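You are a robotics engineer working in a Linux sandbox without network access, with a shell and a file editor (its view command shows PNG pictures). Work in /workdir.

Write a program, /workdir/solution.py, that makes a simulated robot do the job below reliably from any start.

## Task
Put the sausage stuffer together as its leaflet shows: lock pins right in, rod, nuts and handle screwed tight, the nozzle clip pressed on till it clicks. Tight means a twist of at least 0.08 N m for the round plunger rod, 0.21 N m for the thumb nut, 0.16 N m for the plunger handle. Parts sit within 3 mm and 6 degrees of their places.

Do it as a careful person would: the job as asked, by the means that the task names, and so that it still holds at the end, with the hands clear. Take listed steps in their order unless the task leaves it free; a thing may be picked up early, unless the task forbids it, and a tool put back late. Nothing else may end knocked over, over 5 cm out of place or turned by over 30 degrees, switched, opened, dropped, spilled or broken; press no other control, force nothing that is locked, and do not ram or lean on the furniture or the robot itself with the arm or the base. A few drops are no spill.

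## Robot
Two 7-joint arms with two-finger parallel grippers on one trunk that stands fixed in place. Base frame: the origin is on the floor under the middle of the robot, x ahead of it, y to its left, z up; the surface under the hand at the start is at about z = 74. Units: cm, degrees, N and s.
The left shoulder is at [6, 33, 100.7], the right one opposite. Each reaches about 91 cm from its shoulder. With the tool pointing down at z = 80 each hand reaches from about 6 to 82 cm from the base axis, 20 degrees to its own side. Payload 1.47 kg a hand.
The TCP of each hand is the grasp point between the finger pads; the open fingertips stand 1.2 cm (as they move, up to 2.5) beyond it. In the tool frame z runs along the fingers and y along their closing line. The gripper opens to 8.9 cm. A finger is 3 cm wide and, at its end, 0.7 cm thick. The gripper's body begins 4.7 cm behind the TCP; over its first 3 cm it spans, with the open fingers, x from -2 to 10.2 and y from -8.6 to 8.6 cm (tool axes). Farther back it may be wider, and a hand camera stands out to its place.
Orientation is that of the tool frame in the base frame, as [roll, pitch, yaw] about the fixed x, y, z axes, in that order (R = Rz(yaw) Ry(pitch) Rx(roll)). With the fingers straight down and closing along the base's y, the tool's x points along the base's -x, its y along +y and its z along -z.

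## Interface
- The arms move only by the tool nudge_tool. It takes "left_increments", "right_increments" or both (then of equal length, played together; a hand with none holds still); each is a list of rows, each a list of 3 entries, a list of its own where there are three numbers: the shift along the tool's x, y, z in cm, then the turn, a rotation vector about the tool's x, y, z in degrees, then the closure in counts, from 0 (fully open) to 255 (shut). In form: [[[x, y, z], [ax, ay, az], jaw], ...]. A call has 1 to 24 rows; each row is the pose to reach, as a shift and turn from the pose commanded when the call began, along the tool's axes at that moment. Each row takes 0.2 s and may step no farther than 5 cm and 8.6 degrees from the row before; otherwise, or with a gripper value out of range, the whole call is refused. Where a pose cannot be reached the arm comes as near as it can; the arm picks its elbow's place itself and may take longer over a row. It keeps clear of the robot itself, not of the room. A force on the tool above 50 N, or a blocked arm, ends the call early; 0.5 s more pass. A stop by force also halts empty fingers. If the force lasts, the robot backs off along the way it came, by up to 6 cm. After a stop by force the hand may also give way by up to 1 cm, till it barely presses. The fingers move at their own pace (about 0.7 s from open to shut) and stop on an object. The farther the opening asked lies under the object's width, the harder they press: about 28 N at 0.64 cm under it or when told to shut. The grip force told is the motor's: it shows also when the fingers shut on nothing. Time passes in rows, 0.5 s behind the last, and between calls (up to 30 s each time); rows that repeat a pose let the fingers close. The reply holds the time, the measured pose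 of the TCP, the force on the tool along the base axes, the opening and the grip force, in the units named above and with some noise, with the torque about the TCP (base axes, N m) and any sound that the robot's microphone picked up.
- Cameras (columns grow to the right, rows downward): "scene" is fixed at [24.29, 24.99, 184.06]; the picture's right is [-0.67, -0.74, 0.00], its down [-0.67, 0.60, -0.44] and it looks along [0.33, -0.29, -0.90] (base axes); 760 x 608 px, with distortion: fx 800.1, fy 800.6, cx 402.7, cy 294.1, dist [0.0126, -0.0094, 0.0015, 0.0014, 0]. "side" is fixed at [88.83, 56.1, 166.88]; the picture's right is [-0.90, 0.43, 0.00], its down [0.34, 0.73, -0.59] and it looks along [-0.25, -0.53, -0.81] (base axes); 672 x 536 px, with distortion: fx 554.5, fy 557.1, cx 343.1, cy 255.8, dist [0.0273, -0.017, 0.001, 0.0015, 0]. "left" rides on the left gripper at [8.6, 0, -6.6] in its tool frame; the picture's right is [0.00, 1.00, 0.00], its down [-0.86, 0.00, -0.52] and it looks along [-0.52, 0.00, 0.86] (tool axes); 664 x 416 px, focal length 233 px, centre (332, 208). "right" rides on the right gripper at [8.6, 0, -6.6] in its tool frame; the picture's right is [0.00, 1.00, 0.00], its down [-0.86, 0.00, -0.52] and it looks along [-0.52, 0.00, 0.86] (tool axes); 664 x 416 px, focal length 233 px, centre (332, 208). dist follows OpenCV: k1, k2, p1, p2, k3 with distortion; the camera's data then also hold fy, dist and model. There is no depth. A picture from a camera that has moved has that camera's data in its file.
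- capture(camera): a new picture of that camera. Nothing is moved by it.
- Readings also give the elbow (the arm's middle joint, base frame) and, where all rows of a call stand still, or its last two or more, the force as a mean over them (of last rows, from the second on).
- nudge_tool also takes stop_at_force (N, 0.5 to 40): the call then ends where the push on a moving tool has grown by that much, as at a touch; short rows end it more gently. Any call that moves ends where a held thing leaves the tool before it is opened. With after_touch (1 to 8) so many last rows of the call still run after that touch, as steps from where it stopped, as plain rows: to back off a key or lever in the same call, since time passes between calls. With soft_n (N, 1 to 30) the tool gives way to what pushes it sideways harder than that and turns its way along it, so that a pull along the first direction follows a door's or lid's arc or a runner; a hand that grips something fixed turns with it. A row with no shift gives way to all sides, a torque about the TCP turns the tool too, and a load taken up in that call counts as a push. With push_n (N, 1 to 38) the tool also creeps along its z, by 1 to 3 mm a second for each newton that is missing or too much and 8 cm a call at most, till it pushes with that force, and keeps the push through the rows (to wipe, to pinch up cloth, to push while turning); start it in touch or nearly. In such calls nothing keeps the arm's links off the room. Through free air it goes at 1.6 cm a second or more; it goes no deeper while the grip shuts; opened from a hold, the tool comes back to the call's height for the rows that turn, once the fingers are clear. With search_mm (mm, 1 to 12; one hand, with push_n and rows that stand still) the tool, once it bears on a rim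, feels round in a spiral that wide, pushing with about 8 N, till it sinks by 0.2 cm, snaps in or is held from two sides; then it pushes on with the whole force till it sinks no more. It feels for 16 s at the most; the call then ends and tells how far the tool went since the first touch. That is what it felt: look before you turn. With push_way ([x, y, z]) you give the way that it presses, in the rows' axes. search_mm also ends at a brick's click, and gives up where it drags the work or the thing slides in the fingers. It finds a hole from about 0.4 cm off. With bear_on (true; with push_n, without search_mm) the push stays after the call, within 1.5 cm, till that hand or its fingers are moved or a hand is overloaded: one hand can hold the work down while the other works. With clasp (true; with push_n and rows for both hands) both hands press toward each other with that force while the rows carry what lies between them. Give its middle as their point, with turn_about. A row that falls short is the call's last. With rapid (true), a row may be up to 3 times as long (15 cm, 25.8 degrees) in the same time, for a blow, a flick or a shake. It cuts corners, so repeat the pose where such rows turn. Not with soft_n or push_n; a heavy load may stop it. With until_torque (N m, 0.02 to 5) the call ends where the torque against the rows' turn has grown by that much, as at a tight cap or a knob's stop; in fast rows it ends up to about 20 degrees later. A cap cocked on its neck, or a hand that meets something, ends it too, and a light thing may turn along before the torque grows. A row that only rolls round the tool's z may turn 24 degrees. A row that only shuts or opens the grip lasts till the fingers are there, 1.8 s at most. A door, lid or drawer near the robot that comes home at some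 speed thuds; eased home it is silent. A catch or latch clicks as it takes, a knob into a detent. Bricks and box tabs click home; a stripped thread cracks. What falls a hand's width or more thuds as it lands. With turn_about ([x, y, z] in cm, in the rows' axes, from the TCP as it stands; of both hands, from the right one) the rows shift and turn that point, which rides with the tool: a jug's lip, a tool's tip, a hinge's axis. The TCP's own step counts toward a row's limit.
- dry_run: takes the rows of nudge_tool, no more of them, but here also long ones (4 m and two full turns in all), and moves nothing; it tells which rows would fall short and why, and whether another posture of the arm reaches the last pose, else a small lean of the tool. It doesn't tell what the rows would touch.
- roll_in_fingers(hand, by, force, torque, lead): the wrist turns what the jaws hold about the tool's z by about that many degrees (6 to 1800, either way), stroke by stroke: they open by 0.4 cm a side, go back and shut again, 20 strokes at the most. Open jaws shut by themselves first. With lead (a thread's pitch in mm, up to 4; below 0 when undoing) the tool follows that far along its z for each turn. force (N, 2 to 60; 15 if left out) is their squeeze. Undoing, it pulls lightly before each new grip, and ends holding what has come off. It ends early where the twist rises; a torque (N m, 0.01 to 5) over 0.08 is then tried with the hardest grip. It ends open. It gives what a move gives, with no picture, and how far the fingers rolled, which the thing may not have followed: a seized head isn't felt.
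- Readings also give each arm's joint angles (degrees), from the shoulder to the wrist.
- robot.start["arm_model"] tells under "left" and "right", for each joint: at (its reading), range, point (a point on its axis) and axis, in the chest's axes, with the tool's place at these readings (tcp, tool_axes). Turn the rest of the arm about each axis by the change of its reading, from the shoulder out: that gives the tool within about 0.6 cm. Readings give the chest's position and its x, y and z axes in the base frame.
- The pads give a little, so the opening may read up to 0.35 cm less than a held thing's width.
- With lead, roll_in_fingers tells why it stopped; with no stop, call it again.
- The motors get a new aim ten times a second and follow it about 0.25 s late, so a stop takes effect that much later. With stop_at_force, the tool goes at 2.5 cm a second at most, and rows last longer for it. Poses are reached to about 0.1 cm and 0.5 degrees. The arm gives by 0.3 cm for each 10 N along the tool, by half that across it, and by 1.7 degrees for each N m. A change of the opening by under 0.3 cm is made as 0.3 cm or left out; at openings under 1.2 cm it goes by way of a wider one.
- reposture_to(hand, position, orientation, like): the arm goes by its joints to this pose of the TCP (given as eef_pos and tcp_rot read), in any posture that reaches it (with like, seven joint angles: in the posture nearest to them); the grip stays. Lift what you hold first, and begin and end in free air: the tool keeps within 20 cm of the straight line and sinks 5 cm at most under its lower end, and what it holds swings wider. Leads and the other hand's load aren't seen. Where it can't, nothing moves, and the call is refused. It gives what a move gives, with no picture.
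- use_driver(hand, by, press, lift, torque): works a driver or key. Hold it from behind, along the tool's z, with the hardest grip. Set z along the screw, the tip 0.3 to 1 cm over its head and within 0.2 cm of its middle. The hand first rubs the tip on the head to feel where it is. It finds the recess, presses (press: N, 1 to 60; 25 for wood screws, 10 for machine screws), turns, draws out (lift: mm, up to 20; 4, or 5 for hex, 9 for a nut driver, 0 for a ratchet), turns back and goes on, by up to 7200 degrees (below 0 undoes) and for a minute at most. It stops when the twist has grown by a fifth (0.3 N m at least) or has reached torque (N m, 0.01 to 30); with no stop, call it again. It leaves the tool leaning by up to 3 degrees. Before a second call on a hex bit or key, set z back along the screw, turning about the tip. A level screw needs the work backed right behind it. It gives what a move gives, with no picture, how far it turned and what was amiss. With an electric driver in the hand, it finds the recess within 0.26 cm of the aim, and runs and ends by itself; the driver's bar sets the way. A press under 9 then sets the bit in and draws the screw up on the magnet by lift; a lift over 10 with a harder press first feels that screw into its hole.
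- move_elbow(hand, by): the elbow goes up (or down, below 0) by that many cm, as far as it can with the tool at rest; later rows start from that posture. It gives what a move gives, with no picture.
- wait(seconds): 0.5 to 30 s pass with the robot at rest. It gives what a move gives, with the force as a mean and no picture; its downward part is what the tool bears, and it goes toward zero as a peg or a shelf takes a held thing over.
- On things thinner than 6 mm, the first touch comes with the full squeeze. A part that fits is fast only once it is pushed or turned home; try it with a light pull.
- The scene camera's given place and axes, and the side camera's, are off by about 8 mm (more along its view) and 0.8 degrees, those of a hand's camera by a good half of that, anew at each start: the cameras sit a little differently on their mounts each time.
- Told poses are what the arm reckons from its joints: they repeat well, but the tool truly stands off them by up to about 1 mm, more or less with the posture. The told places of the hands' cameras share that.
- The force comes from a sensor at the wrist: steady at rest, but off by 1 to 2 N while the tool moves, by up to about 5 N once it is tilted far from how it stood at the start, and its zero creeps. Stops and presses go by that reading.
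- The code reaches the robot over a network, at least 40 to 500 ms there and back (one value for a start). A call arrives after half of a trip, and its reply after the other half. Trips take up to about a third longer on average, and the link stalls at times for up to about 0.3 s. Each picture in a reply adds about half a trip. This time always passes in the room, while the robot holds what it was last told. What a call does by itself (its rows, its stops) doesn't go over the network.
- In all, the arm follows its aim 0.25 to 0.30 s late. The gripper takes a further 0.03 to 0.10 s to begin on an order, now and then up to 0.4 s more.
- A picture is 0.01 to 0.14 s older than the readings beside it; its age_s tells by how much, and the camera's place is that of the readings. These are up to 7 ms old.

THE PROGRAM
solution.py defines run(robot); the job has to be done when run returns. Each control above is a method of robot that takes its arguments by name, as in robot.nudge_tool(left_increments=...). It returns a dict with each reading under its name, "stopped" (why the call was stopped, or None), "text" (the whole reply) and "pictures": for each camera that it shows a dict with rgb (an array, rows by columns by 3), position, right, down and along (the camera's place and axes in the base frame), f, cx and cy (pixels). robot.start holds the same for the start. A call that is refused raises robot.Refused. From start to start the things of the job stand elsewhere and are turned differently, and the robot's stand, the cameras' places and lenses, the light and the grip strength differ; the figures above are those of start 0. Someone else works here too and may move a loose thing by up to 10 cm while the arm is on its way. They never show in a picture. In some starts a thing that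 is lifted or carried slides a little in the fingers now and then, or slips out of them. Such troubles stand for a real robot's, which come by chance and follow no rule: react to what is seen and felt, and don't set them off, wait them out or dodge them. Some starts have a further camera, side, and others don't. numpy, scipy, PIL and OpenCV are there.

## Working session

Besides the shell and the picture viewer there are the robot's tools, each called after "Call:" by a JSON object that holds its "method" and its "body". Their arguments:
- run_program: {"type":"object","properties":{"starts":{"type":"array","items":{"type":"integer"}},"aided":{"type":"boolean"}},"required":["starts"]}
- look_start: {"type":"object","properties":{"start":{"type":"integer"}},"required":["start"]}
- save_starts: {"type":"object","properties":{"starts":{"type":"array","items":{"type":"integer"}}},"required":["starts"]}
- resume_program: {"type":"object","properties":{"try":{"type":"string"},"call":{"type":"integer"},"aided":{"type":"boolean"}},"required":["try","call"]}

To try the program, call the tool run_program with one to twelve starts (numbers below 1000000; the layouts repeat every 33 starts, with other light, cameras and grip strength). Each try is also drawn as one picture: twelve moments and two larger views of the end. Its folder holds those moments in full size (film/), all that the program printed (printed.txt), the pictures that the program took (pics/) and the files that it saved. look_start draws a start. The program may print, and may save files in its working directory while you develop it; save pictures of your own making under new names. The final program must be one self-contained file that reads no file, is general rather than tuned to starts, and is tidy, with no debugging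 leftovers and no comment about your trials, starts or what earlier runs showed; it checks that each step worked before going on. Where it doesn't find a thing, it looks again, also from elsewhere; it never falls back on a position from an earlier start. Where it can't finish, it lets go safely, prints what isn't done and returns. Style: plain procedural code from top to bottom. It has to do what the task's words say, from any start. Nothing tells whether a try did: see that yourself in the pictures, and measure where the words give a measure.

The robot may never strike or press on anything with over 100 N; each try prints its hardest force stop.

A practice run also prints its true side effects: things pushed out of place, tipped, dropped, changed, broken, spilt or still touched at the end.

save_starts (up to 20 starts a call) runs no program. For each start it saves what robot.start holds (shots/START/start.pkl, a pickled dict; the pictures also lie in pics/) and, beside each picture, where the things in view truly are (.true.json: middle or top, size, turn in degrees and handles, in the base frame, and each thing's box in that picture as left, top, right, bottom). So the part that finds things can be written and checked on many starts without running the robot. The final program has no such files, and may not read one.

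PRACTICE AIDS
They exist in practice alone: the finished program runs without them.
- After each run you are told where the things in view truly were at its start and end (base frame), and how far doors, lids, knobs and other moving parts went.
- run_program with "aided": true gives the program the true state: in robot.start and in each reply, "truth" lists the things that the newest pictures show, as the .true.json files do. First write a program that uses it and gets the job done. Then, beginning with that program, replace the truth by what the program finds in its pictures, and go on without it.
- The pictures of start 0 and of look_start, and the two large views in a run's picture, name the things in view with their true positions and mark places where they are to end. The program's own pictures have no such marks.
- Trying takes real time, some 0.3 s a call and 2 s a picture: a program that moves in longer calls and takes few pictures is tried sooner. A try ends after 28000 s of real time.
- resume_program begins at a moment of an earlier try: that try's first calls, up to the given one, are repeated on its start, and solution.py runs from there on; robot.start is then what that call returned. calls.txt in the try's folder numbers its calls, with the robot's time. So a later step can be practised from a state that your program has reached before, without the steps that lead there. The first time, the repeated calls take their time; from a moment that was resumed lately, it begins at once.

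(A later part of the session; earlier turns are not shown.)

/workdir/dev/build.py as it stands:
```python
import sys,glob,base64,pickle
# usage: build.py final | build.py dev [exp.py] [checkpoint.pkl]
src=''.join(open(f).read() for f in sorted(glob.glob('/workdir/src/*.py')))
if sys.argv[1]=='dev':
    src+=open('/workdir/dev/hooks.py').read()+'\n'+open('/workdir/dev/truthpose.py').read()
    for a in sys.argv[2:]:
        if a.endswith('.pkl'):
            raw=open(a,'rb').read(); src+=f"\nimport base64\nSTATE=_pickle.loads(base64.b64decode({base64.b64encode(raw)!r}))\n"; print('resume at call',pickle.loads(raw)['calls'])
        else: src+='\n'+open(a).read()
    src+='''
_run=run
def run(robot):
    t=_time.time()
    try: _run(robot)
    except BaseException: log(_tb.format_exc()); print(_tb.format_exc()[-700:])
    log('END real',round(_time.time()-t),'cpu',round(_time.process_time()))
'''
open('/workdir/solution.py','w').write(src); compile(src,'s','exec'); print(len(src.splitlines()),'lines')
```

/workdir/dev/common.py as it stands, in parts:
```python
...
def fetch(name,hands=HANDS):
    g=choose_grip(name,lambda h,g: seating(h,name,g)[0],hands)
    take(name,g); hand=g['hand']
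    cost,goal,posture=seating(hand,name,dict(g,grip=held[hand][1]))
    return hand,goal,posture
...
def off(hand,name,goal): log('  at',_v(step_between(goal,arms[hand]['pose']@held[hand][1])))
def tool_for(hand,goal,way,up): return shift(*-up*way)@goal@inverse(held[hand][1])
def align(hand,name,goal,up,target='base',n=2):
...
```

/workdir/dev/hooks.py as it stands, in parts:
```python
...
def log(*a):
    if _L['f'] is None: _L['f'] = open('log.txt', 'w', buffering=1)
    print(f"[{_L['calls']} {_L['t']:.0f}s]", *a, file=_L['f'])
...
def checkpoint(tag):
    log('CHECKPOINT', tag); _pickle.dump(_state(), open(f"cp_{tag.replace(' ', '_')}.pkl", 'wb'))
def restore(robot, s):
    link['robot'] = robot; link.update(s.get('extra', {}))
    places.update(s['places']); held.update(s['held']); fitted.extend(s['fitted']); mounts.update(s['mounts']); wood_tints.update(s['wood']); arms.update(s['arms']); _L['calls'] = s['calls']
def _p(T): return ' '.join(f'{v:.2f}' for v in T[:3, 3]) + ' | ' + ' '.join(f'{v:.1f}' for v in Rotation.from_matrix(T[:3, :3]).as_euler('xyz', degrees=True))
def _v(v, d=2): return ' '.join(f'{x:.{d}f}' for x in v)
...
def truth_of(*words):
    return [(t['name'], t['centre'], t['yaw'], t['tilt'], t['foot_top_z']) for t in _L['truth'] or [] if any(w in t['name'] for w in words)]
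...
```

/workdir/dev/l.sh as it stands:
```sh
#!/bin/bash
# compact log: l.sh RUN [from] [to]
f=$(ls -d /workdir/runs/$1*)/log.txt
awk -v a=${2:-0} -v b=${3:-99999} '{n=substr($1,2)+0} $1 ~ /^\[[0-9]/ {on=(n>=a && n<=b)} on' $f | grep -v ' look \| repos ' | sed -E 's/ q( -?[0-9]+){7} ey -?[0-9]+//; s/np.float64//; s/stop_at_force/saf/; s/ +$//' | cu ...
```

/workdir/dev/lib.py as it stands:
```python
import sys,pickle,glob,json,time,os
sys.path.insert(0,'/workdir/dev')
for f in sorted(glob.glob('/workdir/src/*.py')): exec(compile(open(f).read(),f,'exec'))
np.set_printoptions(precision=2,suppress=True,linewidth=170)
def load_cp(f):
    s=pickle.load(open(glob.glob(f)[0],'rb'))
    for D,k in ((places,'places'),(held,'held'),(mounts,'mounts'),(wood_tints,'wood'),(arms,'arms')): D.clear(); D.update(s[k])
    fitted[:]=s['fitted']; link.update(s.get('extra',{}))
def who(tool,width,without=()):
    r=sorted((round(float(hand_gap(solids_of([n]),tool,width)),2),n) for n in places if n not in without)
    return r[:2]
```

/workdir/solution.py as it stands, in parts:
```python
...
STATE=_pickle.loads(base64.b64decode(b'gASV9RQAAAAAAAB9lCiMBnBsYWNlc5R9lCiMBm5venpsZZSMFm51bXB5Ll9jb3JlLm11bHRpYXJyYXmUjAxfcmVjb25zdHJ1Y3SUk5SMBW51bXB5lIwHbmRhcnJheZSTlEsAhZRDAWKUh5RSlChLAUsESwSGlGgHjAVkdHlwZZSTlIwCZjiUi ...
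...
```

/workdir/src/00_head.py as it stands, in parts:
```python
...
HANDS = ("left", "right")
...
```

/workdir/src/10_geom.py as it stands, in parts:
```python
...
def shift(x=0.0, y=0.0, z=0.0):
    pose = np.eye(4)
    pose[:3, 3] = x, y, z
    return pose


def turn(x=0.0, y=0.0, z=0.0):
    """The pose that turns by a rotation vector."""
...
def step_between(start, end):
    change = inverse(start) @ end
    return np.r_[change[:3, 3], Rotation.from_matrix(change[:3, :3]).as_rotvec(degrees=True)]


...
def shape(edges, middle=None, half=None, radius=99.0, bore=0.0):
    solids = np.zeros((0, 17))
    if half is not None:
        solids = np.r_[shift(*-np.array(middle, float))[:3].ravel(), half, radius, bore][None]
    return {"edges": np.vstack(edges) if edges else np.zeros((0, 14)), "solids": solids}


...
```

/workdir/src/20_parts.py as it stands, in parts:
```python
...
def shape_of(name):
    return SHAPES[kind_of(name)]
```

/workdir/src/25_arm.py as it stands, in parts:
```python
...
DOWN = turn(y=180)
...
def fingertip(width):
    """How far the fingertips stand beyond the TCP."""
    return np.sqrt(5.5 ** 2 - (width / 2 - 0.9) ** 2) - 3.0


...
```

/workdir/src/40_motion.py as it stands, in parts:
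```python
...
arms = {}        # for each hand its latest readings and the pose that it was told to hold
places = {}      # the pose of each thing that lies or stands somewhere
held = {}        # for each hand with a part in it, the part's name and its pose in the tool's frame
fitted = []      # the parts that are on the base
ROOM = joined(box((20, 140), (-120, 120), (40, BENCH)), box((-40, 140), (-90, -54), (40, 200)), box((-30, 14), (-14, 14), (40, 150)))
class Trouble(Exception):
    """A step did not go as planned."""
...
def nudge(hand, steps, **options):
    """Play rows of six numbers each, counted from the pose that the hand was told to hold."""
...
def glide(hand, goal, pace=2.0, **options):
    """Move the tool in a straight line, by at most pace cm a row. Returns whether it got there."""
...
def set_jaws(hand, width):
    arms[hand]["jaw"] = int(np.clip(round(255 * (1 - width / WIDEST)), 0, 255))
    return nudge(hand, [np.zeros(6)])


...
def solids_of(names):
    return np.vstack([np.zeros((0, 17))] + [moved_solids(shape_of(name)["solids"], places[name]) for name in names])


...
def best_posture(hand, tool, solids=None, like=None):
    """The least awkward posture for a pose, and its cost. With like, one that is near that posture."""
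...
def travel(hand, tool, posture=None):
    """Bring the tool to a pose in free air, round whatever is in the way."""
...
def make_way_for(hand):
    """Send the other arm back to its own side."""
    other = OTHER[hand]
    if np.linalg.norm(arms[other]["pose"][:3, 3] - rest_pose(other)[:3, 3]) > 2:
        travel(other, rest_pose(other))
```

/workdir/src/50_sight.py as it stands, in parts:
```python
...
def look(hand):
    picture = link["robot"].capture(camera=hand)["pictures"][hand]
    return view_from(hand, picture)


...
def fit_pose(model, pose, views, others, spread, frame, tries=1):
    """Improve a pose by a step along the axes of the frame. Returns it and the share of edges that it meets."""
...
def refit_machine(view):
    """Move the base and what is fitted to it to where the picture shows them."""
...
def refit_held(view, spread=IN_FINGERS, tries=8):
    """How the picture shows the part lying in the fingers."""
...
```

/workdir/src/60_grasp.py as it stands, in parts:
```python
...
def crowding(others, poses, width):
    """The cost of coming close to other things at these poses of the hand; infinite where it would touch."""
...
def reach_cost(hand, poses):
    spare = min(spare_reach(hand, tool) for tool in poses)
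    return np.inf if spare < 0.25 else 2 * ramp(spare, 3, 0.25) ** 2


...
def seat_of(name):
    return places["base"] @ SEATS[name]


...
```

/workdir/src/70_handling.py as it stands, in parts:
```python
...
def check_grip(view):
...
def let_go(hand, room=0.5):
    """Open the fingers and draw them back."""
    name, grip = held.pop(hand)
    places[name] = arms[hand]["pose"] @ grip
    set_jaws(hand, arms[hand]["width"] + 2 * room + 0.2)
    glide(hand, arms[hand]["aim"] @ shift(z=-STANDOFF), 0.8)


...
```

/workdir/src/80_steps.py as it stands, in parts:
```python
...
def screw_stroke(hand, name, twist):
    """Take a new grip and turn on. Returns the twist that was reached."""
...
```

```bash
cd /workdir; W=250 dev/l.sh 021; ls runs/021*/v*.png
```

```text
[312 440s] nudge l 4r j255  57.13 9.08 78.61 | -118.4 8.7 -165.9 F -0.5 -0.2 -1.7 T 0.09 0.04 0.07 w 1.89 27.8
[313 441s] nudge l 1r j166  57.14 9.01 78.71 | -118.3 8.7 -165.9 F -0.5 -1.5 2.2 T 0.01 -0.01 0.06 w 3.04 0.0
[314 443s] nudge l 7r j166  55.65 13.22 80.95 | -118.4 8.7 -165.8 F -0.4 -0.3 0.1 T 0.04 -0.02 0.07 w 3.09 0.1
[315 444s] nudge l 1r j2  55.67 13.21 80.94 | -118.4 8.7 -165.8 F -0.4 -0.2 0.1 T 0.04 -0.02 0.06 w 8.84 0.0
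[315 444s] the left arm cannot reach where it should go
[317 446s] the left arm cannot reach where it should go
[317 446s] the left arm cannot reach where it should go
[317 446s] END real 15 cpu 0
runs/021_start8/v0317l.png
```

View /workdir/tmp/b.png

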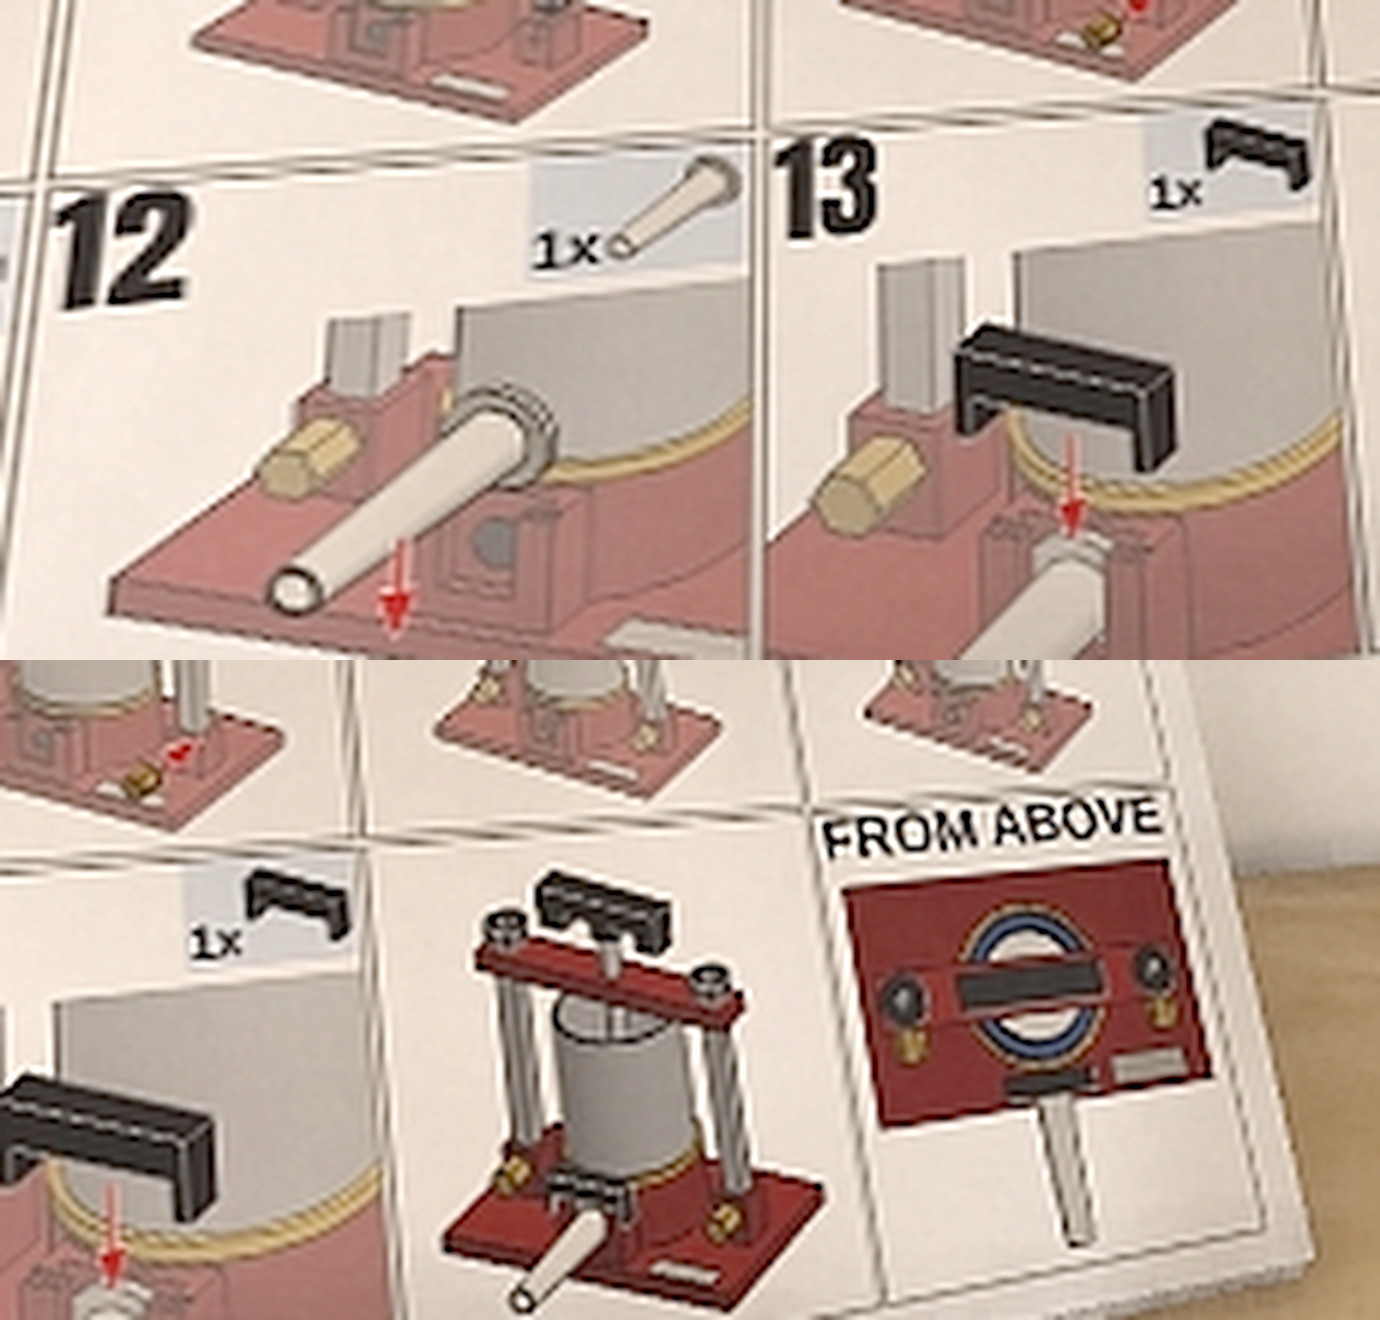

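```bash
cd /workdir; cat > dev/exp2.py <<'E'
def run(robot):
    restore(robot,STATE); hand='left'; name='pin 1'
    way=places['base'][:3,0]
    glide(hand,shift(*-1.0*way)@arms[hand]['aim'],0.3)
    let_go(hand); set_jaws(hand,0); fitted.append(name)
    tool=places['base']@shift(-4.0-1.5-1.0,8.2,3.6-0.8+fingertip(0))@turn(z=180)@DOWN
    tool=tool@shift(1.5,0,fingertip(0)-0.8)@turn(y=5)@shift(-1.5,0,0.8-fingertip(0))
    log(_p(tool),who(tool) if 0 else '')
    travel(hand,tool)
    for d in (0.6,0.8,1.0,1.15,1.3,1.45,1.6,1.75,1.9,2.05,2.2,2.35):
        r=nudge(hand,[step_between(arms[hand]['aim'],shift(*d*way)@tool)]*3)
        look(hand); log(d,truth_of('pin')[0])
        if np.linalg.norm(arms[hand]['force'])>25: break
    checkpoint('pushed')
E
python3 dev/build.py dev dev/common.py dev/exp2.py runs/020_start8/cp_pushed.pkl
```

```text
resume at call 311
1415 lines
```

Call:
{"method": "resume_program", "body": {"try": "020_start8", "call": 311, "aided": true}}

```text
start 8: the program ran to its end; ended at 444 s after 4 calls; force stops 0; side effects: none; picture: runs/022_start8/film.png
truly, at the start (base frame, cm): stuffer base middle [64.7, -1.8, 77.7], turned -88.0 degrees; yellow gasket middle [46.8, -21.9, 75.5], turned -89.0 degrees; white piston middle [77.7, -36.5, 76.3], turned 137.0 degrees; blue seal middle [47.0, -33.4, 75.6], turned -89.0 degrees; steel barrel middle [72.5, -21.4, 79.0], turned -95.0 degrees; square post middle [73.2, 25.0, 84.3], turned -92.0 degrees; lock pin middle [51.5, 10.1, 74.8], turned -97.0 degrees; square post middle [72.9, 15.0, 84.3], turned -92.0 degrees; lock pin middle [50.0, 2.2, 74.8], turned -73.0 degrees; red crossbar middle [62.6, -26.7, 74.7], turned -93.0 degrees; white nozzle middle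 [54.0, 35.0, 76.8], turned -125.0 degrees; thumb nut middle [45.6, -4.8, 74.9], turned 36.0 degrees; thumb nut middle [49.8, -12.8, 74.9], turned -94.0 degrees; round plunger rod middle [73.0, 20.0, 81.1], turned -92.0 degrees; plunger handle middle [64.7, 18.5, 75.1], turned -76.0 degrees; nozzle clip middle [40.8, 20.2, 74.7], turned -23.0 degrees
truly, at the end (base frame, cm): stuffer base middle [60.7, -0.9, 77.7], turned -89.0 degrees; yellow gasket middle [60.7, -0.9, 80.3], turned -166.0 degrees; white piston middle [60.7, -0.8, 83.7], turned -75.0 degrees; blue seal middle [60.7, -0.9, 82.8], turned 135.0 degrees; steel barrel middle [60.6, -0.9, 85.6], turned -75.0 degrees; square post middle [60.6, 7.3, 85.0], turned -89.0 degrees; lock pin middle [59.2, 7.2, 77.5], turned -90.0 degrees; square post middle [60.8, -9.1, 85.0], turned -89.0 degrees; lock pin middle [45.1, 9.1, 74.8], turned -72.0 degrees; red crossbar middle [62.6, -26.7, 74.7], turned -93.0 degrees; white nozzle middle [54.0, 35.0, 76.8], turned -125.0 degrees; thumb nut middle [45.6, -4.8, 74.9], turned 36.0 degrees; thumb nut middle [49.8, -12.8, 74.9], turned -94.0 degrees; round plunger rod middle [60.7, -0.8, 91.2], turned -158.0 degrees; plunger handle middle [64.7, 18.5, 75.1], turned -76.0 degrees; nozzle clip middle [40.8, 20.2, 74.7], turned -23.0 degrees
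Traceback (most recent call last):
  File "solution.py", line 1413, in run
    try: _run(robot)
         ~~~~^^^^^^^
  File "solution.py", line 1400, in run
    travel(hand,tool)
    ~~~~~~^^^^^^^^^^^
  File "solution.py", line 765, in travel
    raise Trouble(f"the {hand} arm cannot reach where it should go")
<run_path>.Trouble: the left arm cannot reach where it should go
```

```bash
cd /workdir; W=250 dev/l.sh 022
```

```text
[312 440s] nudge l 4r j255  57.12 9.08 78.61 | -118.4 8.7 -165.9 F -0.5 -0.2 -1.7 T 0.09 0.04 0.07 w 1.89 28.3
[313 441s] nudge l 1r j166  57.15 9.02 78.69 | -118.3 8.7 -165.9 F -0.5 -1.5 2.2 T 0.01 -0.01 0.06 w 3.04 0.1
[314 443s] nudge l 7r j166  55.68 13.23 80.92 | -118.4 8.7 -165.8 F -0.4 -0.1 0.2 T 0.05 -0.01 0.05 w 3.09 0.0
[315 444s] nudge l 1r j255  55.69 13.23 80.92 | -118.4 8.7 -165.8 F -0.4 -0.2 0.0 T 0.03 -0.02 0.06 w 0.0 22.9
[315 444s] 53.85 7.26 78.95 | 179.4 -5.3 0.4
[315 444s] Traceback (most recent call last):
  File "solution.py", line 1413, in run
    try: _run(robot)
         ~~~~^^^^^^^
  File "solution.py", line 1400, in run
    travel(hand,tool)
    ~~~~~~^^^^^^^^^^^
  File "solution.py", line 765, in travel
    raise Trouble(f"the {hand} arm cannot reach where it should go")
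<run_path>.Trouble: the left arm cannot reach where it should go

[315 444s] END real 12 cpu 0
```

```bash
cd /workdir; python3 - <<'E'
s=open('dev/exp2.py').read()
a=s.index("    tool=places['base']@shift(-4.0"); b=s.index("    log(_p(tool)")
s=s[:a]+"    tool=places['base']@shift(-4.0-1.0,8.2,3.6)@DOWN@turn(y=-25)@shift(1.5,0,-fingertip(0))\n"+s[b:]
open('dev/exp2.py','w').write(s)
E
python3 dev/build.py dev dev/common.py dev/exp2.py runs/020_start8/cp_pushed.pkl
```

```text
resume at call 311
1414 lines
```

Call:
{"method": "resume_program", "body": {"try": "020_start8", "call": 311, "aided": true}}

```text
start 8: the program ran to its end; ended at 470 s after 32 calls; force stops 0; side effects: stuffer pin0 is still touched; picture: runs/023_start8/film.png
truly, at the start (base frame, cm): stuffer base middle [64.7, -1.8, 77.7], turned -88.0 degrees; yellow gasket middle [46.8, -21.9, 75.5], turned -89.0 degrees; white piston middle [77.7, -36.5, 76.3], turned 137.0 degrees; blue seal middle [47.0, -33.4, 75.6], turned -89.0 degrees; steel barrel middle [72.5, -21.4, 79.0], turned -95.0 degrees; square post middle [73.2, 25.0, 84.3], turned -92.0 degrees; lock pin middle [51.5, 10.1, 74.8], turned -97.0 degrees; square post middle [72.9, 15.0, 84.3], turned -92.0 degrees; lock pin middle [50.0, 2.2, 74.8], turned -73.0 degrees; red crossbar middle [62.6, -26.7, 74.7], turned -93.0 degrees; white nozzle middle [54.0, 35.0, 76.8], turned -125.0 degrees; thumb nut middle [45.6, -4.8, 74.9], turned 36.0 degrees; thumb nut middle [49.8, -12.8, 74.9], turned -94.0 degrees; round plunger rod middle [73.0, 20.0, 81.1], turned -92.0 degrees; plunger handle middle [64.7, 18.5, 75.1], turned -76.0 degrees; nozzle clip middle [40.8, 20.2, 74.7], turned -23.0 degrees
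truly, at the end (base frame, cm): stuffer base middle [60.7, -0.9, 77.7], turned -89.0 degrees; yellow gasket middle [60.7, -0.9, 80.3], turned -166.0 degrees; white piston middle [60.8, -0.8, 83.7], turned -75.0 degrees; blue seal middle [60.7, -0.9, 82.8], turned 135.0 degrees; steel barrel middle [60.6, -0.9, 85.6], turned -75.0 degrees; square post middle [60.6, 7.3, 85.0], turned -89.0 degrees; square post middle [60.8, -9.1, 85.0], turned -89.0 degrees; lock pin middle [45.1, 9.1, 74.8], turned -72.0 degrees; red crossbar middle [62.6, -26.7, 74.7], turned -93.0 degrees; white nozzle middle [54.0, 35.0, 76.8], turned -125.0 degrees; thumb nut middle [45.6, -4.8, 74.9], turned 36.0 degrees; thumb nut middle [49.8, -12.8, 74.9], turned -94.0 degrees; round plunger rod middle [60.8, -0.8, 91.2], turned -158.0 degrees; plunger handle middle [64.7, 18.5, 75.1], turned -76.0 degrees; nozzle clip middle [40.8, 20.2, 74.7], turned -23.0 degrees; post rack middle [73.0, 20.0, 76.0], turned -91.0 degrees
```

```bash
cd /workdir; W=250 dev/l.sh 023 315
```

```text
[315 444s] nudge l 1r j255  55.67 13.23 80.95 | -118.4 8.7 -165.8 F -0.4 -0.2 0.1 T 0.04 -0.02 0.06 w 0.0 22.9
[315 444s] 53.10 7.26 79.03 | -179.4 25.3 -179.4
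[320 455s] nudge l 3r j255  53.68 7.21 79.03 | -179.5 25.2 -179.5 F 0.2 -0.1 0.2 T 0.02 0.05 0.01 w 0.0 22.4
[321 455s] 0.6 ('lock pin', [45.1, 9.1, 74.8], -72.0, 90, [74.0, 75.6])
[322 456s] nudge l 3r j255  53.89 7.26 79.03 | -179.5 25.2 -179.4 F 0.3 0.0 0.0 T 0.01 0.04 0.01 w 0.0 22.7
[323 456s] 0.8 ('lock pin', [45.1, 9.1, 74.8], -72.0, 90, [74.0, 75.6])
[324 458s] nudge l 3r j255  54.05 7.24 79.05 | -179.5 25.2 -179.4 F 0.2 0.2 0.0 T -0.02 0.02 -0.01 w 0.0 22.3
[325 458s] 1.0 ('lock pin', [45.1, 9.1, 74.8], -72.0, 90, [74.0, 75.6])
[326 459s] nudge l 3r j255  54.24 7.24 79.07 | -179.5 25.2 -179.4 F 0.0 -0.1 0.2 T 0.02 0.02 0.01 w 0.0 22.9
[327 459s] 1.15 ('lock pin', [45.1, 9.1, 74.8], -72.0, 90, [74.0, 75.6])
[328 460s] nudge l 3r j255  54.41 7.28 79.10 | -179.5 25.2 -179.4 F -0.2 -0.2 0.4 T 0.03 0.05 0.01 w 0.0 23.1
[329 460s] 1.3 ('lock pin', [45.1, 9.1, 74.8], -72.0, 90, [74.0, 75.6])
[330 462s] nudge l 3r j255  54.50 7.26 79.10 | -179.5 25.2 -179.4 F -0.4 0.0 0.4 T 0.02 0.04 0.02 w 0.0 22.7
[331 462s] 1.45 ('lock pin', [45.1, 9.1, 74.8], -72.0, 90, [74.0, 75.6])
[332 463s] nudge l 3r j255  54.74 7.28 79.14 | -179.5 25.2 -179.4 F 0.0 -0.1 0.0 T 0.02 0.01 0.00 w 0.0 22.2
[333 463s] 1.6 ('lock pin', [45.1, 9.1, 74.8], -72.0, 90, [74.0, 75.6])
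[334 464s] nudge l 3r j255  54.80 7.28 79.11 | -179.5 25.2 -179.4 F -0.2 -0.2 0.1 T 0.03 0.00 0.01 w 0.0 22.5
[335 464s] 1.75 ('lock pin', [45.1, 9.1, 74.8], -72.0, 90, [74.0, 75.6])
[336 466s] nudge l 3r j255  54.90 7.26 79.12 | -179.4 25.1 -179.5 F -2.6 -0.2 0.9 T 0.00 0.02 0.00 w 0.0 22.1
[337 466s] 1.9 ('lock pin', [45.1, 9.1, 74.8], -72.0, 90, [74.0, 75.6])
[338 467s] nudge l 3r j255  54.93 7.26 79.16 | -179.5 25.1 -179.5 F -4.7 0.5 2.0 T 0.03 0.03 0.02 w 0.0 22.2
[339 467s] 2.05 ('lock pin', [45.1, 9.1, 74.8], -72.0, 90, [74.0, 75.6])
[340 468s] nudge l 3r j255  54.95 7.21 79.14 | -179.5 25.0 -179.5 F -7.0 1.4 3.1 T 0.04 0.06 0.04 w 0.0 22.1
[341 468s] 2.2 ('lock pin', [45.1, 9.1, 74.8], -72.0, 90, [74.0, 75.6])
[342 470s] nudge l 3r j255  54.98 7.18 79.15 | -179.6 24.8 -179.6 F -11.4 2.1 4.4 T 0.06 0.08 0.06 w 0.0 22.3
[343 470s] 2.35 ('lock pin', [45.1, 9.1, 74.8], -72.0, 90, [74.0, 75.6])
[343 470s] CHECKPOINT pushed
[343 470s] END real 69 cpu 2
```

```bash
cd /workdir; cat >> src/60_grasp.py <<'E'


def choose_touch(tools, back, width, without, hands=HANDS):
    """The best hand and pose, of these, for a push with empty fingers that comes from the offset back."""
    others = solids_of(name for name in places if name not in without)
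    best = {"total": np.inf}
    for hand, (cost, tool) in itertools.product(hands, tools):
        way = [shift(*share * back) @ tool for share in (0, 0.5, 1)]
        cost += reach_cost(hand, way)
        cost += crowding(others, way, width) if cost < best["total"] else np.inf
        if cost < best["total"]:
            posture, awkward = best_posture(hand, tool, np.vstack([ROOM["solids"], others]))
            best = min(best, {"total": cost + awkward, "hand": hand, "tool": tool, "posture": posture}, key=lambda option: option["total"])
    if best["total"] == np.inf:
        raise Trouble(f"no hand can press on the {without[0]}")
    return best["hand"], best["tool"], best["posture"]
E
cat >> dev/common.py <<'E'
def push_pin(name):
    seat=seat_of(name); way=seat[:3,0]; places[name]=shift(*-1.4*way)@seat
    tools=[(abs(swing)/30+abs(tilt-35)/30,seat@turn(z=swing)@DOWN@turn(y=-tilt)@shift(1.5,0,-fingertip(0))) for tilt in (25,35,45) for swing in (0,20,-20)]
    hand,tool,posture=choose_touch(tools,-3*way,0,[name])
    make_way_for(hand); set_jaws(hand,0)
    travel(hand,shift(*-3*way)@tool,posture)
    glide(hand,shift(*0.5*way)@tool,0.2,stop_at_force=8); log('short',(tool[:3,3]-arms[hand]['pose'][:3,3])@way)
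    glide(hand,shift(*-2.5*way+2*Z)@tool,0.7); places[name]=seat
    v=look(hand); refit_machine(v); p,s=fit_pose(shape_of(name),seat,[v],solids_of(n for n in places if n!=name),(0.5,0.05,0.05,2,2,1),seat,4); log('pin',_v(step_between(seat_of(name),p)),s,truth_of('pin'))
E
cat > dev/exp2.py <<'E'
def run(robot):
    restore(robot,STATE)
    push_pin('pin 2'); push_pin('pin 1'); checkpoint('pins')
    name='crossbar'
    hand,goal,posture=fetch(name); way=-Z
    travel(hand,tool_for(hand,goal,way,7),posture)
    goal,way=align(hand,name,goal,6.2)
    log(truth_of('post','rod'))
    checkpoint('bar_over')
    for up in (4.6,3.0):
        glide(hand,tool_for(hand,goal,way,up),0.15,stop_at_force=4); off(hand,name,goal); look(hand)
    checkpoint('bar_mid')
    glide(hand,tool_for(hand,goal,way,-0.2),0.15,stop_at_force=4); off(hand,name,goal); look(hand); log(truth_of('post','rod','cross'))
    checkpoint('bar_on')
E
python3 dev/build.py dev dev/common.py dev/exp2.py runs/019_start8/cp_pin_2_done.pkl
```

```text
resume at call 327
1440 lines
```

Call:
{"method": "resume_program", "body": {"try": "019_start8", "call": 327, "aided": true}}

```text
start 8: the program ran to its end; ended at 539 s after 37 calls; force stops 0; side effects: stuffer bar is still touched; picture: runs/024_start8/film.png
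truly, at the start (base frame, cm): stuffer base middle [64.7, -1.8, 77.7], turned -88.0 degrees; yellow gasket middle [46.8, -21.9, 75.5], turned -89.0 degrees; white piston middle [77.7, -36.5, 76.3], turned 137.0 degrees; blue seal middle [47.0, -33.4, 75.6], turned -89.0 degrees; steel barrel middle [72.5, -21.4, 79.0], turned -95.0 degrees; square post middle [73.2, 25.0, 84.3], turned -92.0 degrees; lock pin middle [51.5, 10.1, 74.8], turned -97.0 degrees; square post middle [72.9, 15.0, 84.3], turned -92.0 degrees; lock pin middle [50.0, 2.2, 74.8], turned -73.0 degrees; red crossbar middle [62.6, -26.7, 74.7], turned -93.0 degrees; white nozzle middle [54.0, 35.0, 76.8], turned -125.0 degrees; thumb nut middle [45.6, -4.8, 74.9], turned 36.0 degrees; thumb nut middle [49.8, -12.8, 74.9], turned -94.0 degrees; round plunger rod middle [73.0, 20.0, 81.1], turned -92.0 degrees; plunger handle middle [64.7, 18.5, 75.1], turned -76.0 degrees; nozzle clip middle [40.8, 20.2, 74.7], turned -23.0 degrees
truly, at the end (base frame, cm): stuffer base middle [60.7, -0.9, 77.7], turned -89.0 degrees; yellow gasket middle [60.7, -0.9, 80.3], turned -166.0 degrees; white piston middle [60.7, -0.8, 83.7], turned -75.0 degrees; blue seal middle [60.6, -0.8, 82.8], turned 135.0 degrees; steel barrel middle [60.6, -0.9, 85.6], turned -75.0 degrees; square post middle [60.6, 7.3, 85.1], turned -89.0 degrees; lock pin middle [59.8, 7.2, 77.6], turned -93.0 degrees; square post middle [60.8, -9.1, 85.0], turned -89.0 degrees; lock pin middle [60.0, -9.0, 77.6], turned -87.0 degrees; red crossbar middle [60.5, -0.8, 95.0], turned 90.0 degrees; white nozzle middle [54.0, 35.0, 76.8], turned -125.0 degrees; thumb nut middle [45.6, -4.8, 74.9], turned 36.0 degrees; thumb nut middle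 [49.8, -12.8, 74.9], turned -94.0 degrees; round plunger rod middle [60.7, -0.8, 91.2], turned -158.0 degrees; plunger handle middle [64.7, 18.5, 75.1], turned -76.0 degrees; nozzle clip middle [40.8, 20.2, 74.7], turned -23.0 degrees
```

```bash
cd /workdir; W=290 dev/l.sh 024 | grep -v 'nudge.*r j[0-9]* *[0-9]'
```

```text
[333 495s] short -0.018792055531227397
[335 496s] machine moved 0.07 -0.05 -0.05 0.00 0.00 0.01 share 0.62
[335 496s] pin -0.07 0.05 0.05 -0.00 -0.00 -0.01 0.0 [('lock pin', [59.1, 7.2, 77.5], -90.0, 94, [76.1, 78.9]), ('lock pin', [60.0, -9.0, 77.6], -87.0, 93, [76.2, 78.9])]
[340 508s] short 0.3392372515795956
[342 510s] machine moved -0.25 0.03 0.03 0.00 0.00 0.18 share 0.71
[342 510s] pin 0.28 -0.02 -0.03 -0.00 -0.00 -0.18 0.0 [('lock pin', [59.8, 7.2, 77.6], -93.0, 93, [76.2, 78.9]), ('lock pin', [60.0, -9.0, 77.6], -87.0, 93, [76.2, 78.9])]
[342 510s] CHECKPOINT pins
[342 510s] grip crossbar ('right', '62.60 -26.70 76.63 | 180.0 0.0 87.0', (0.31)) cpu 0.0
[346 517s] refit crossbar 62.61 -26.72 73.99 | 0.0 -0.0 -3.0 moved 0.01 -0.02 -0.01 share 0.94
[351 522s] held crossbar change -0.06 0.03 0.05 0.01 0.14 0.16 share 0.89
[355 529s] held crossbar change -0.02 0.01 0.01 0.03 0.18 0.09 share 0.86
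[355 529s] machine moved 0.02 -0.08 -0.02 0.00 -0.00 0.20 share 0.77
[355 529s] err 0.01 -0.12 -0.03 0.16 0.01 -0.02 [('red crossbar', [60.5, -0.7, 98.9], 91.0, 0, [98.1, 99.6])]
[357 530s] held crossbar change -0.00 -0.00 0.00 0.02 -0.02 -0.02 share 0.86
[357 530s] machine moved -0.01 0.02 -0.03 0.00 -0.00 -0.05 share 0.81
[357 530s] err 0.03 -0.01 0.07 0.04 0.03 -0.04 [('red crossbar', [60.4, -0.8, 99.0], 91.0, 0, [98.2, 99.7])]
[358 531s] [('square post', [60.7, 7.3, 85.0], -89.0, 0, [75.5, 94.6]), ('square post', [60.8, -9.1, 85.0], -89.0, 0, [75.5, 94.6]), ('round plunger rod', [60.7, -0.8, 91.2], -158.0, 0, [84.8, 97.5])]
[358 531s] CHECKPOINT bar_over
[359 534s]   at -0.02 -0.02 4.64 0.04 0.03 0.06
[361 537s]   at 0.01 -0.05 3.02 0.14 0.03 0.06
[362 537s] CHECKPOINT bar_mid
[363 539s]   at -0.03 0.06 2.36 0.34 0.23 -0.04
[364 539s] [('square post', [60.6, 7.3, 85.1], -89.0, 0, [75.5, 94.6]), ('square post', [60.8, -9.1, 85.0], -89.0, 0, [75.5, 94.6]), ('red crossbar', [60.5, -0.8, 95.0], 90.0, 2, [94.0, 96.1]), ('round plunger rod', [60.7, -0.8, 91.2], -158.0, 0, [84.8, 97.5])]
[364 539s] CHECKPOINT bar_on
[364 539s] END real 88 cpu 3
```

```bash
cd /workdir; python3 dev/v.py 024 "357 364" 2 760 "crossbar,post 1,post 2,rod"; cp tmp/a.png tmp/b.png; python3 dev/v.py 024 "357 364" 2 760 "crossbar,post 1,post 2,rod" raw; python3 -c "
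import cv2,numpy as np
a,b=cv2.imread('tmp/a.png'),cv2.imread('tmp/b.png'); print(a.shape); cv2.imwrite('tmp/a.png',np.hstack([a,b]) if a.shape[0]>a.shape[1]*0.6 else np.vstack([a,b]))"
```

```text
(762, 598, 3)
```

View /workdir/tmp/a.png

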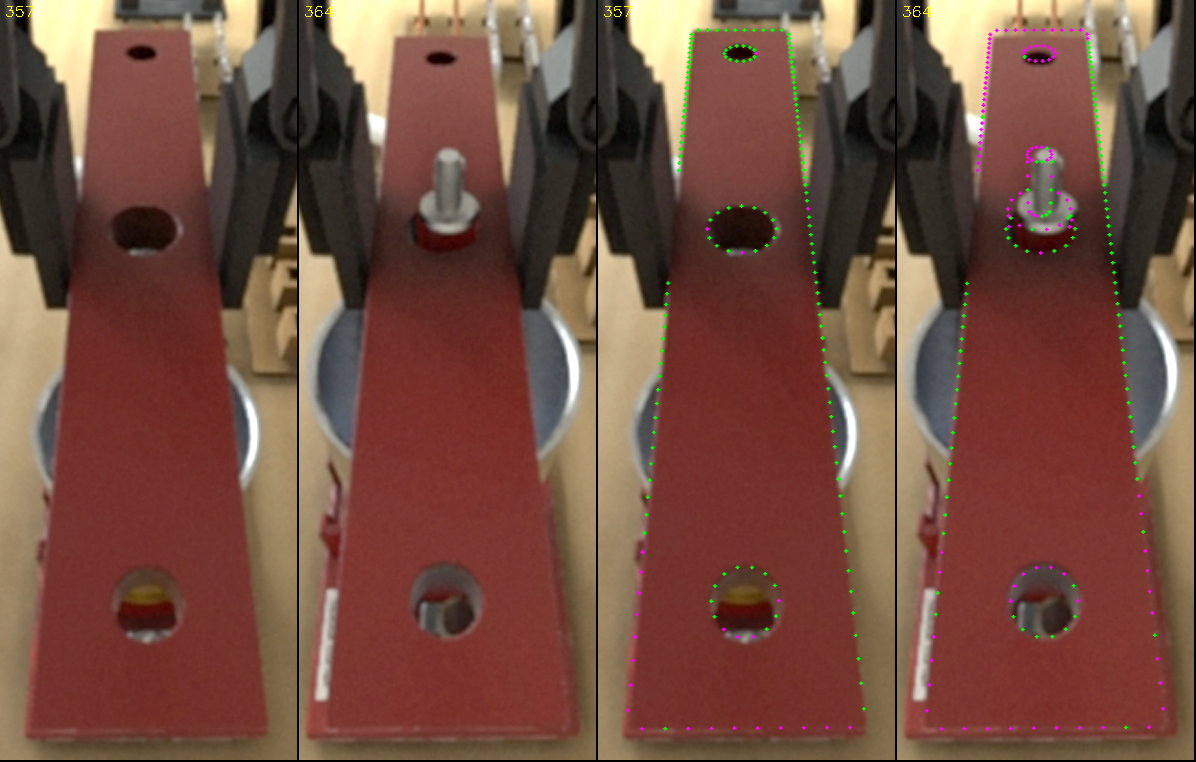

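```bash
cd /workdir; cat > dev/exp2.py <<'E'
def run(robot):
    restore(robot,STATE); hand='right'; name='crossbar'; goal=seat_of(name)@turn(z=180); way=-Z
    r=nudge(hand,[np.zeros(6)]*2,push_n=8,search_mm=3); log(r['text'][:600]); look(hand); log(truth_of('post','rod','cross'))
    glide(hand,shift(z=6.5)@arms[hand]['aim'],0.4); v=look(hand); g,s=refit_held(v,(0.3,0.05,0.15,0.7,8,1.5)); held[hand]=name,g
    for side in (4.5,-4.5,0):
        glide(hand,shift(side,0,0)@tool_for(hand,goal,way,6.2),0.7)
        v=look(hand); check_grip(v)
        for n in ('post 1','post 2','rod'):
            m=shape_of(n); e=m['edges']; m=dict(m,edges=e[e[:,2]>e[:,2].max()-6])
            p,s=fit_pose(m,places[n],[v],solids_of(o for o in places if o!=n),(0.2,0.2,0,0,0,0),places[n],4); log(n,_p(p),round(s,2))
    log(truth_of('post','rod','cross'),_p(arms[hand]['pose']@held[hand][1]))
E
python3 dev/build.py dev dev/common.py dev/exp2.py runs/024_start8/cp_bar_on.pkl
```

```text
resume at call 364
1437 lines
```

Call:
{"method": "resume_program", "body": {"try": "024_start8", "call": 364, "aided": true}}

```text
start 8: the program ran to its end; ended at 571 s after 10 calls; force stops 0; side effects: stuffer bar is still touched; picture: runs/025_start8/film.png
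truly, at the start (base frame, cm): stuffer base middle [64.7, -1.8, 77.7], turned -88.0 degrees; yellow gasket middle [46.8, -21.9, 75.5], turned -89.0 degrees; white piston middle [77.7, -36.5, 76.3], turned 137.0 degrees; blue seal middle [47.0, -33.4, 75.6], turned -89.0 degrees; steel barrel middle [72.5, -21.4, 79.0], turned -95.0 degrees; square post middle [73.2, 25.0, 84.3], turned -92.0 degrees; lock pin middle [51.5, 10.1, 74.8], turned -97.0 degrees; square post middle [72.9, 15.0, 84.3], turned -92.0 degrees; lock pin middle [50.0, 2.2, 74.8], turned -73.0 degrees; red crossbar middle [62.6, -26.7, 74.7], turned -93.0 degrees; white nozzle middle [54.0, 35.0, 76.8], turned -125.0 degrees; thumb nut middle [45.6, -4.8, 74.9], turned 36.0 degrees; thumb nut middle [49.8, -12.8, 74.9], turned -94.0 degrees; round plunger rod middle [73.0, 20.0, 81.1], turned -92.0 degrees; plunger handle middle [64.7, 18.5, 75.1], turned -76.0 degrees; nozzle clip middle [40.8, 20.2, 74.7], turned -23.0 degrees
truly, at the end (base frame, cm): stuffer base middle [60.7, -0.9, 77.7], turned -89.0 degrees; yellow gasket middle [60.7, -0.9, 80.3], turned -166.0 degrees; white piston middle [60.6, -1.0, 83.7], turned -67.0 degrees; blue seal middle [60.6, -1.0, 82.8], turned 143.0 degrees; steel barrel middle [60.6, -0.9, 85.6], turned -75.0 degrees; square post middle [60.6, 7.3, 85.0], turned -89.0 degrees; lock pin middle [59.8, 7.3, 77.6], turned -92.0 degrees; square post middle [60.8, -9.1, 85.0], turned -89.0 degrees; lock pin middle [60.0, -9.0, 77.6], turned -87.0 degrees; red crossbar middle [60.5, -1.1, 98.4], turned 90.0 degrees; white nozzle middle [54.0, 35.0, 76.8], turned -125.0 degrees; thumb nut middle [45.6, -4.8, 74.9], turned 36.0 degrees; thumb nut middle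 [49.8, -12.8, 74.9], turned -94.0 degrees; round plunger rod middle [60.6, -1.0, 91.2], turned -151.0 degrees; plunger handle middle [64.7, 18.5, 75.1], turned -76.0 degrees; nozzle clip middle [40.8, 20.2, 74.7], turned -23.0 degrees
```

```bash
cd /workdir; W=490 dev/l.sh 025 | grep -v 'nudge.*r j[0-9]* *[0-9]'
```

```text
[365 558s] t: 558.0
left_eef_pos: [34.0, 31.37, 104.09]
left_tcp_rot: [-180.0, -0.1, -0.2]
left_wrist_force: [0.2, 0.0, 0.0]
left_mean force: [0.22, 0.06, 0.02]
left_torque: [0.01, 0.03, 0.0]
left_grip_width: 0.0
left_grip_force: 22.4
left_joint angles: [2.0, -39.6, 1.0, 138.9, 0.6, 80.6, 2.4]
left_elbow: [-8.6, 33.4, 126.61]
right_eef_pos: [60.66, -0.93, 94.61]
right_tcp_rot: [-179.7, 0.0, -89.5]
right_wrist_force: [-0.5, 0.5, 6.8]
right_mean force: [-0.01, -0.45, 5.21]
right_torque: [0.08, 0.08, 0.03]
right_grip_width: 3.19
right_grip_force: 28.1
right_joint angles: [29.3, 33.8, 1.7, 73.7, -1.2, 72.3,
[366 558s] [('square post', [60.6, 7.2, 85.1], -89.0, 1, [75.5, 94.6]), ('square post', [60.8, -9.2, 85.1], -89.0, 1, [75.5, 94.6]), ('red crossbar', [60.6, -1.0, 92.7], 91.0, 0, [92.0, 93.4]), ('round plunger rod', [60.6, -0.8, 91.2], -151.0, 0, [84.8, 97.5])]
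[368 562s] held crossbar change 0.02 -0.00 -0.03 -0.00 0.11 0.21 share 0.88
[370 565s] held crossbar change -0.00 0.01 0.01 -0.03 -0.03 -0.09 share 0.83
[370 565s] post 1 60.78 7.29 75.36 | -0.6 -0.3 0.1 1.0
[370 565s] post 2 60.80 -9.22 75.52 | -0.6 -0.3 0.1 0.68
[370 565s] rod 60.62 -1.08 84.74 | -0.6 -0.3 0.1 0.82
[372 568s] held crossbar change -0.01 -0.02 0.03 -0.05 -0.18 -0.03 share 0.88
[372 568s] post 1 60.52 7.24 75.36 | -0.6 -0.3 0.1 0.0
[372 568s] post 2 60.77 -9.30 75.52 | -0.6 -0.3 0.1 0.79
[372 568s] rod 60.65 -1.16 84.74 | -0.6 -0.3 0.1 0.77
[374 570s] held crossbar change 0.01 0.01 -0.03 0.01 0.16 0.07 share 0.91
[374 570s] post 1 60.57 7.22 75.36 | -0.6 -0.3 0.1 0.0
[374 570s] post 2 60.60 -9.18 75.52 | -0.6 -0.3 0.1 0.0
[374 570s] rod 60.53 -0.89 84.74 | -0.6 -0.3 0.1 0.0
[374 570s] [('square post', [60.6, 7.3, 85.0], -89.0, 0, [75.5, 94.6]), ('square post', [60.8, -9.1, 85.0], -89.0, 0, [75.5, 94.6]), ('red crossbar', [60.5, -1.1, 98.4], 90.0, 1, [97.6, 99.2]), ('round plunger rod', [60.6, -1.0, 91.2], -151.0, 0, [84.8, 97.5])] 60.46 -1.07 97.62 | 0.9 0.5 179.9
[374 570s] END real 94 cpu 1
```

```bash
cd /workdir; cat > dev/exp2.py <<'E'
def run(robot):
    restore(robot,STATE); hand='right'; name='crossbar'
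    r=nudge(hand,[np.zeros(6)]*2,push_n=8,search_mm=3); log({k:v for k,v in r.items() if not k.startswith(('left','right','chest','text','truth','pic'))})
    let_go(hand); fitted.append(name)
    for n in fitted: places[n]=seat_of(n)
    checkpoint('bar_done')
    name='nut 2'
    hand,goal,posture=fetch(name); way=-Z
    travel(hand,tool_for(hand,goal,way,3),posture)
    goal,way=align(hand,name,goal,2.0)
    checkpoint('nut_over')
    glide(hand,tool_for(hand,goal,way,-0.2),0.15,stop_at_force=4); off(hand,name,goal); look(hand); log(truth_of('post','nut'))
    checkpoint('nut_on')
    for k in range(14):
        t=screw_stroke(hand,name,0.08); look(hand); log(t,truth_of('nut'))
        if t>0.07: break
    checkpoint('nut_down')
    for k in range(12):
        nudge(hand,[np.array([0,0,0,0,0,4.])]*3); look(hand); log(truth_of('nut'))
E
python3 dev/build.py dev dev/common.py dev/exp2.py runs/024_start8/cp_bar_on.pkl; grep -ho ' w [0-9.]* [0-9.]*' runs/00[345]*/log.txt | awk '$3>10' | head; grep -h "grip_force" runs/00[345]*/printed.txt | head
```

```text
resume at call 364
1445 lines
left_grip_force: 0.1
right_grip_force: 0.1
['stopped', 'text', 't', 'left_eef_pos', 'left_tcp_rot', 'left_wrist_force', 'left_torque', 'left_grip_width', 'left_grip_force', 'left_joint angles', 'left_elbow', 'right_eef_pos', 'right_tcp_rot', 'right_wrist_force', 'right_torque', 'right_grip_width', 'right_grip_force', 'right_joint angles', 'right_elbow', "left joints allow a turn about the tool's z of", 'chest position', 'chest axes', 'truth', 'pictures']
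left_grip_force: 0.2
right_grip_force: 27.4
left_grip_force: 0.1
right_grip_force: 0.0
left_grip_force: 0.1
right_grip_force: 0.1
left_grip_force: 0.1grep: runs/00[345]*/log.txt: No such file or directory
```

Call:
{"method": "resume_program", "body": {"try": "024_start8", "call": 364, "aided": true}}

```text
start 8: the program ran to its end; ended at 677 s after 87 calls; force stops 0; side effects: stuffer nut1 is still touched; picture: runs/026_start8/film.png
truly, at the start (base frame, cm): stuffer base middle [64.7, -1.8, 77.7], turned -88.0 degrees; yellow gasket middle [46.8, -21.9, 75.5], turned -89.0 degrees; white piston middle [77.7, -36.5, 76.3], turned 137.0 degrees; blue seal middle [47.0, -33.4, 75.6], turned -89.0 degrees; steel barrel middle [72.5, -21.4, 79.0], turned -95.0 degrees; square post middle [73.2, 25.0, 84.3], turned -92.0 degrees; lock pin middle [51.5, 10.1, 74.8], turned -97.0 degrees; square post middle [72.9, 15.0, 84.3], turned -92.0 degrees; lock pin middle [50.0, 2.2, 74.8], turned -73.0 degrees; red crossbar middle [62.6, -26.7, 74.7], turned -93.0 degrees; white nozzle middle [54.0, 35.0, 76.8], turned -125.0 degrees; thumb nut middle [45.6, -4.8, 74.9], turned 36.0 degrees; thumb nut middle [49.8, -12.8, 74.9], turned -94.0 degrees; round plunger rod middle [73.0, 20.0, 81.1], turned -92.0 degrees; plunger handle middle [64.7, 18.5, 75.1], turned -76.0 degrees; nozzle clip middle [40.8, 20.2, 74.7], turned -23.0 degrees
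truly, at the end (base frame, cm): stuffer base middle [60.7, -0.9, 77.7], turned -89.0 degrees; yellow gasket middle [60.7, -0.9, 80.3], turned -166.0 degrees; white piston middle [60.7, -0.9, 83.7], turned -67.0 degrees; blue seal middle [60.7, -0.9, 82.8], turned 143.0 degrees; steel barrel middle [60.6, -0.9, 85.6], turned -75.0 degrees; square post middle [60.8, 7.3, 85.1], turned -89.0 degrees; lock pin middle [59.8, 7.3, 77.6], turned -92.0 degrees; square post middle [60.8, -9.1, 85.0], turned -93.0 degrees; lock pin middle [60.0, -9.0, 77.6], turned -87.0 degrees; red crossbar middle [60.9, -0.9, 92.7], turned 89.0 degrees; white nozzle middle [54.0, 35.0, 76.8], turned -125.0 degrees; thumb nut middle [45.6, -4.8, 74.9], turned 36.0 degrees; thumb nut middle [60.8, -9.1, 94.3], turned -69.0 degrees; round plunger rod middle [60.7, -0.9, 91.2], turned -151.0 degrees; plunger handle middle [64.7, 18.5, 75.1], turned -76.0 degrees; nozzle clip middle [40.8, 20.2, 74.7], turned -23.0 degrees
```

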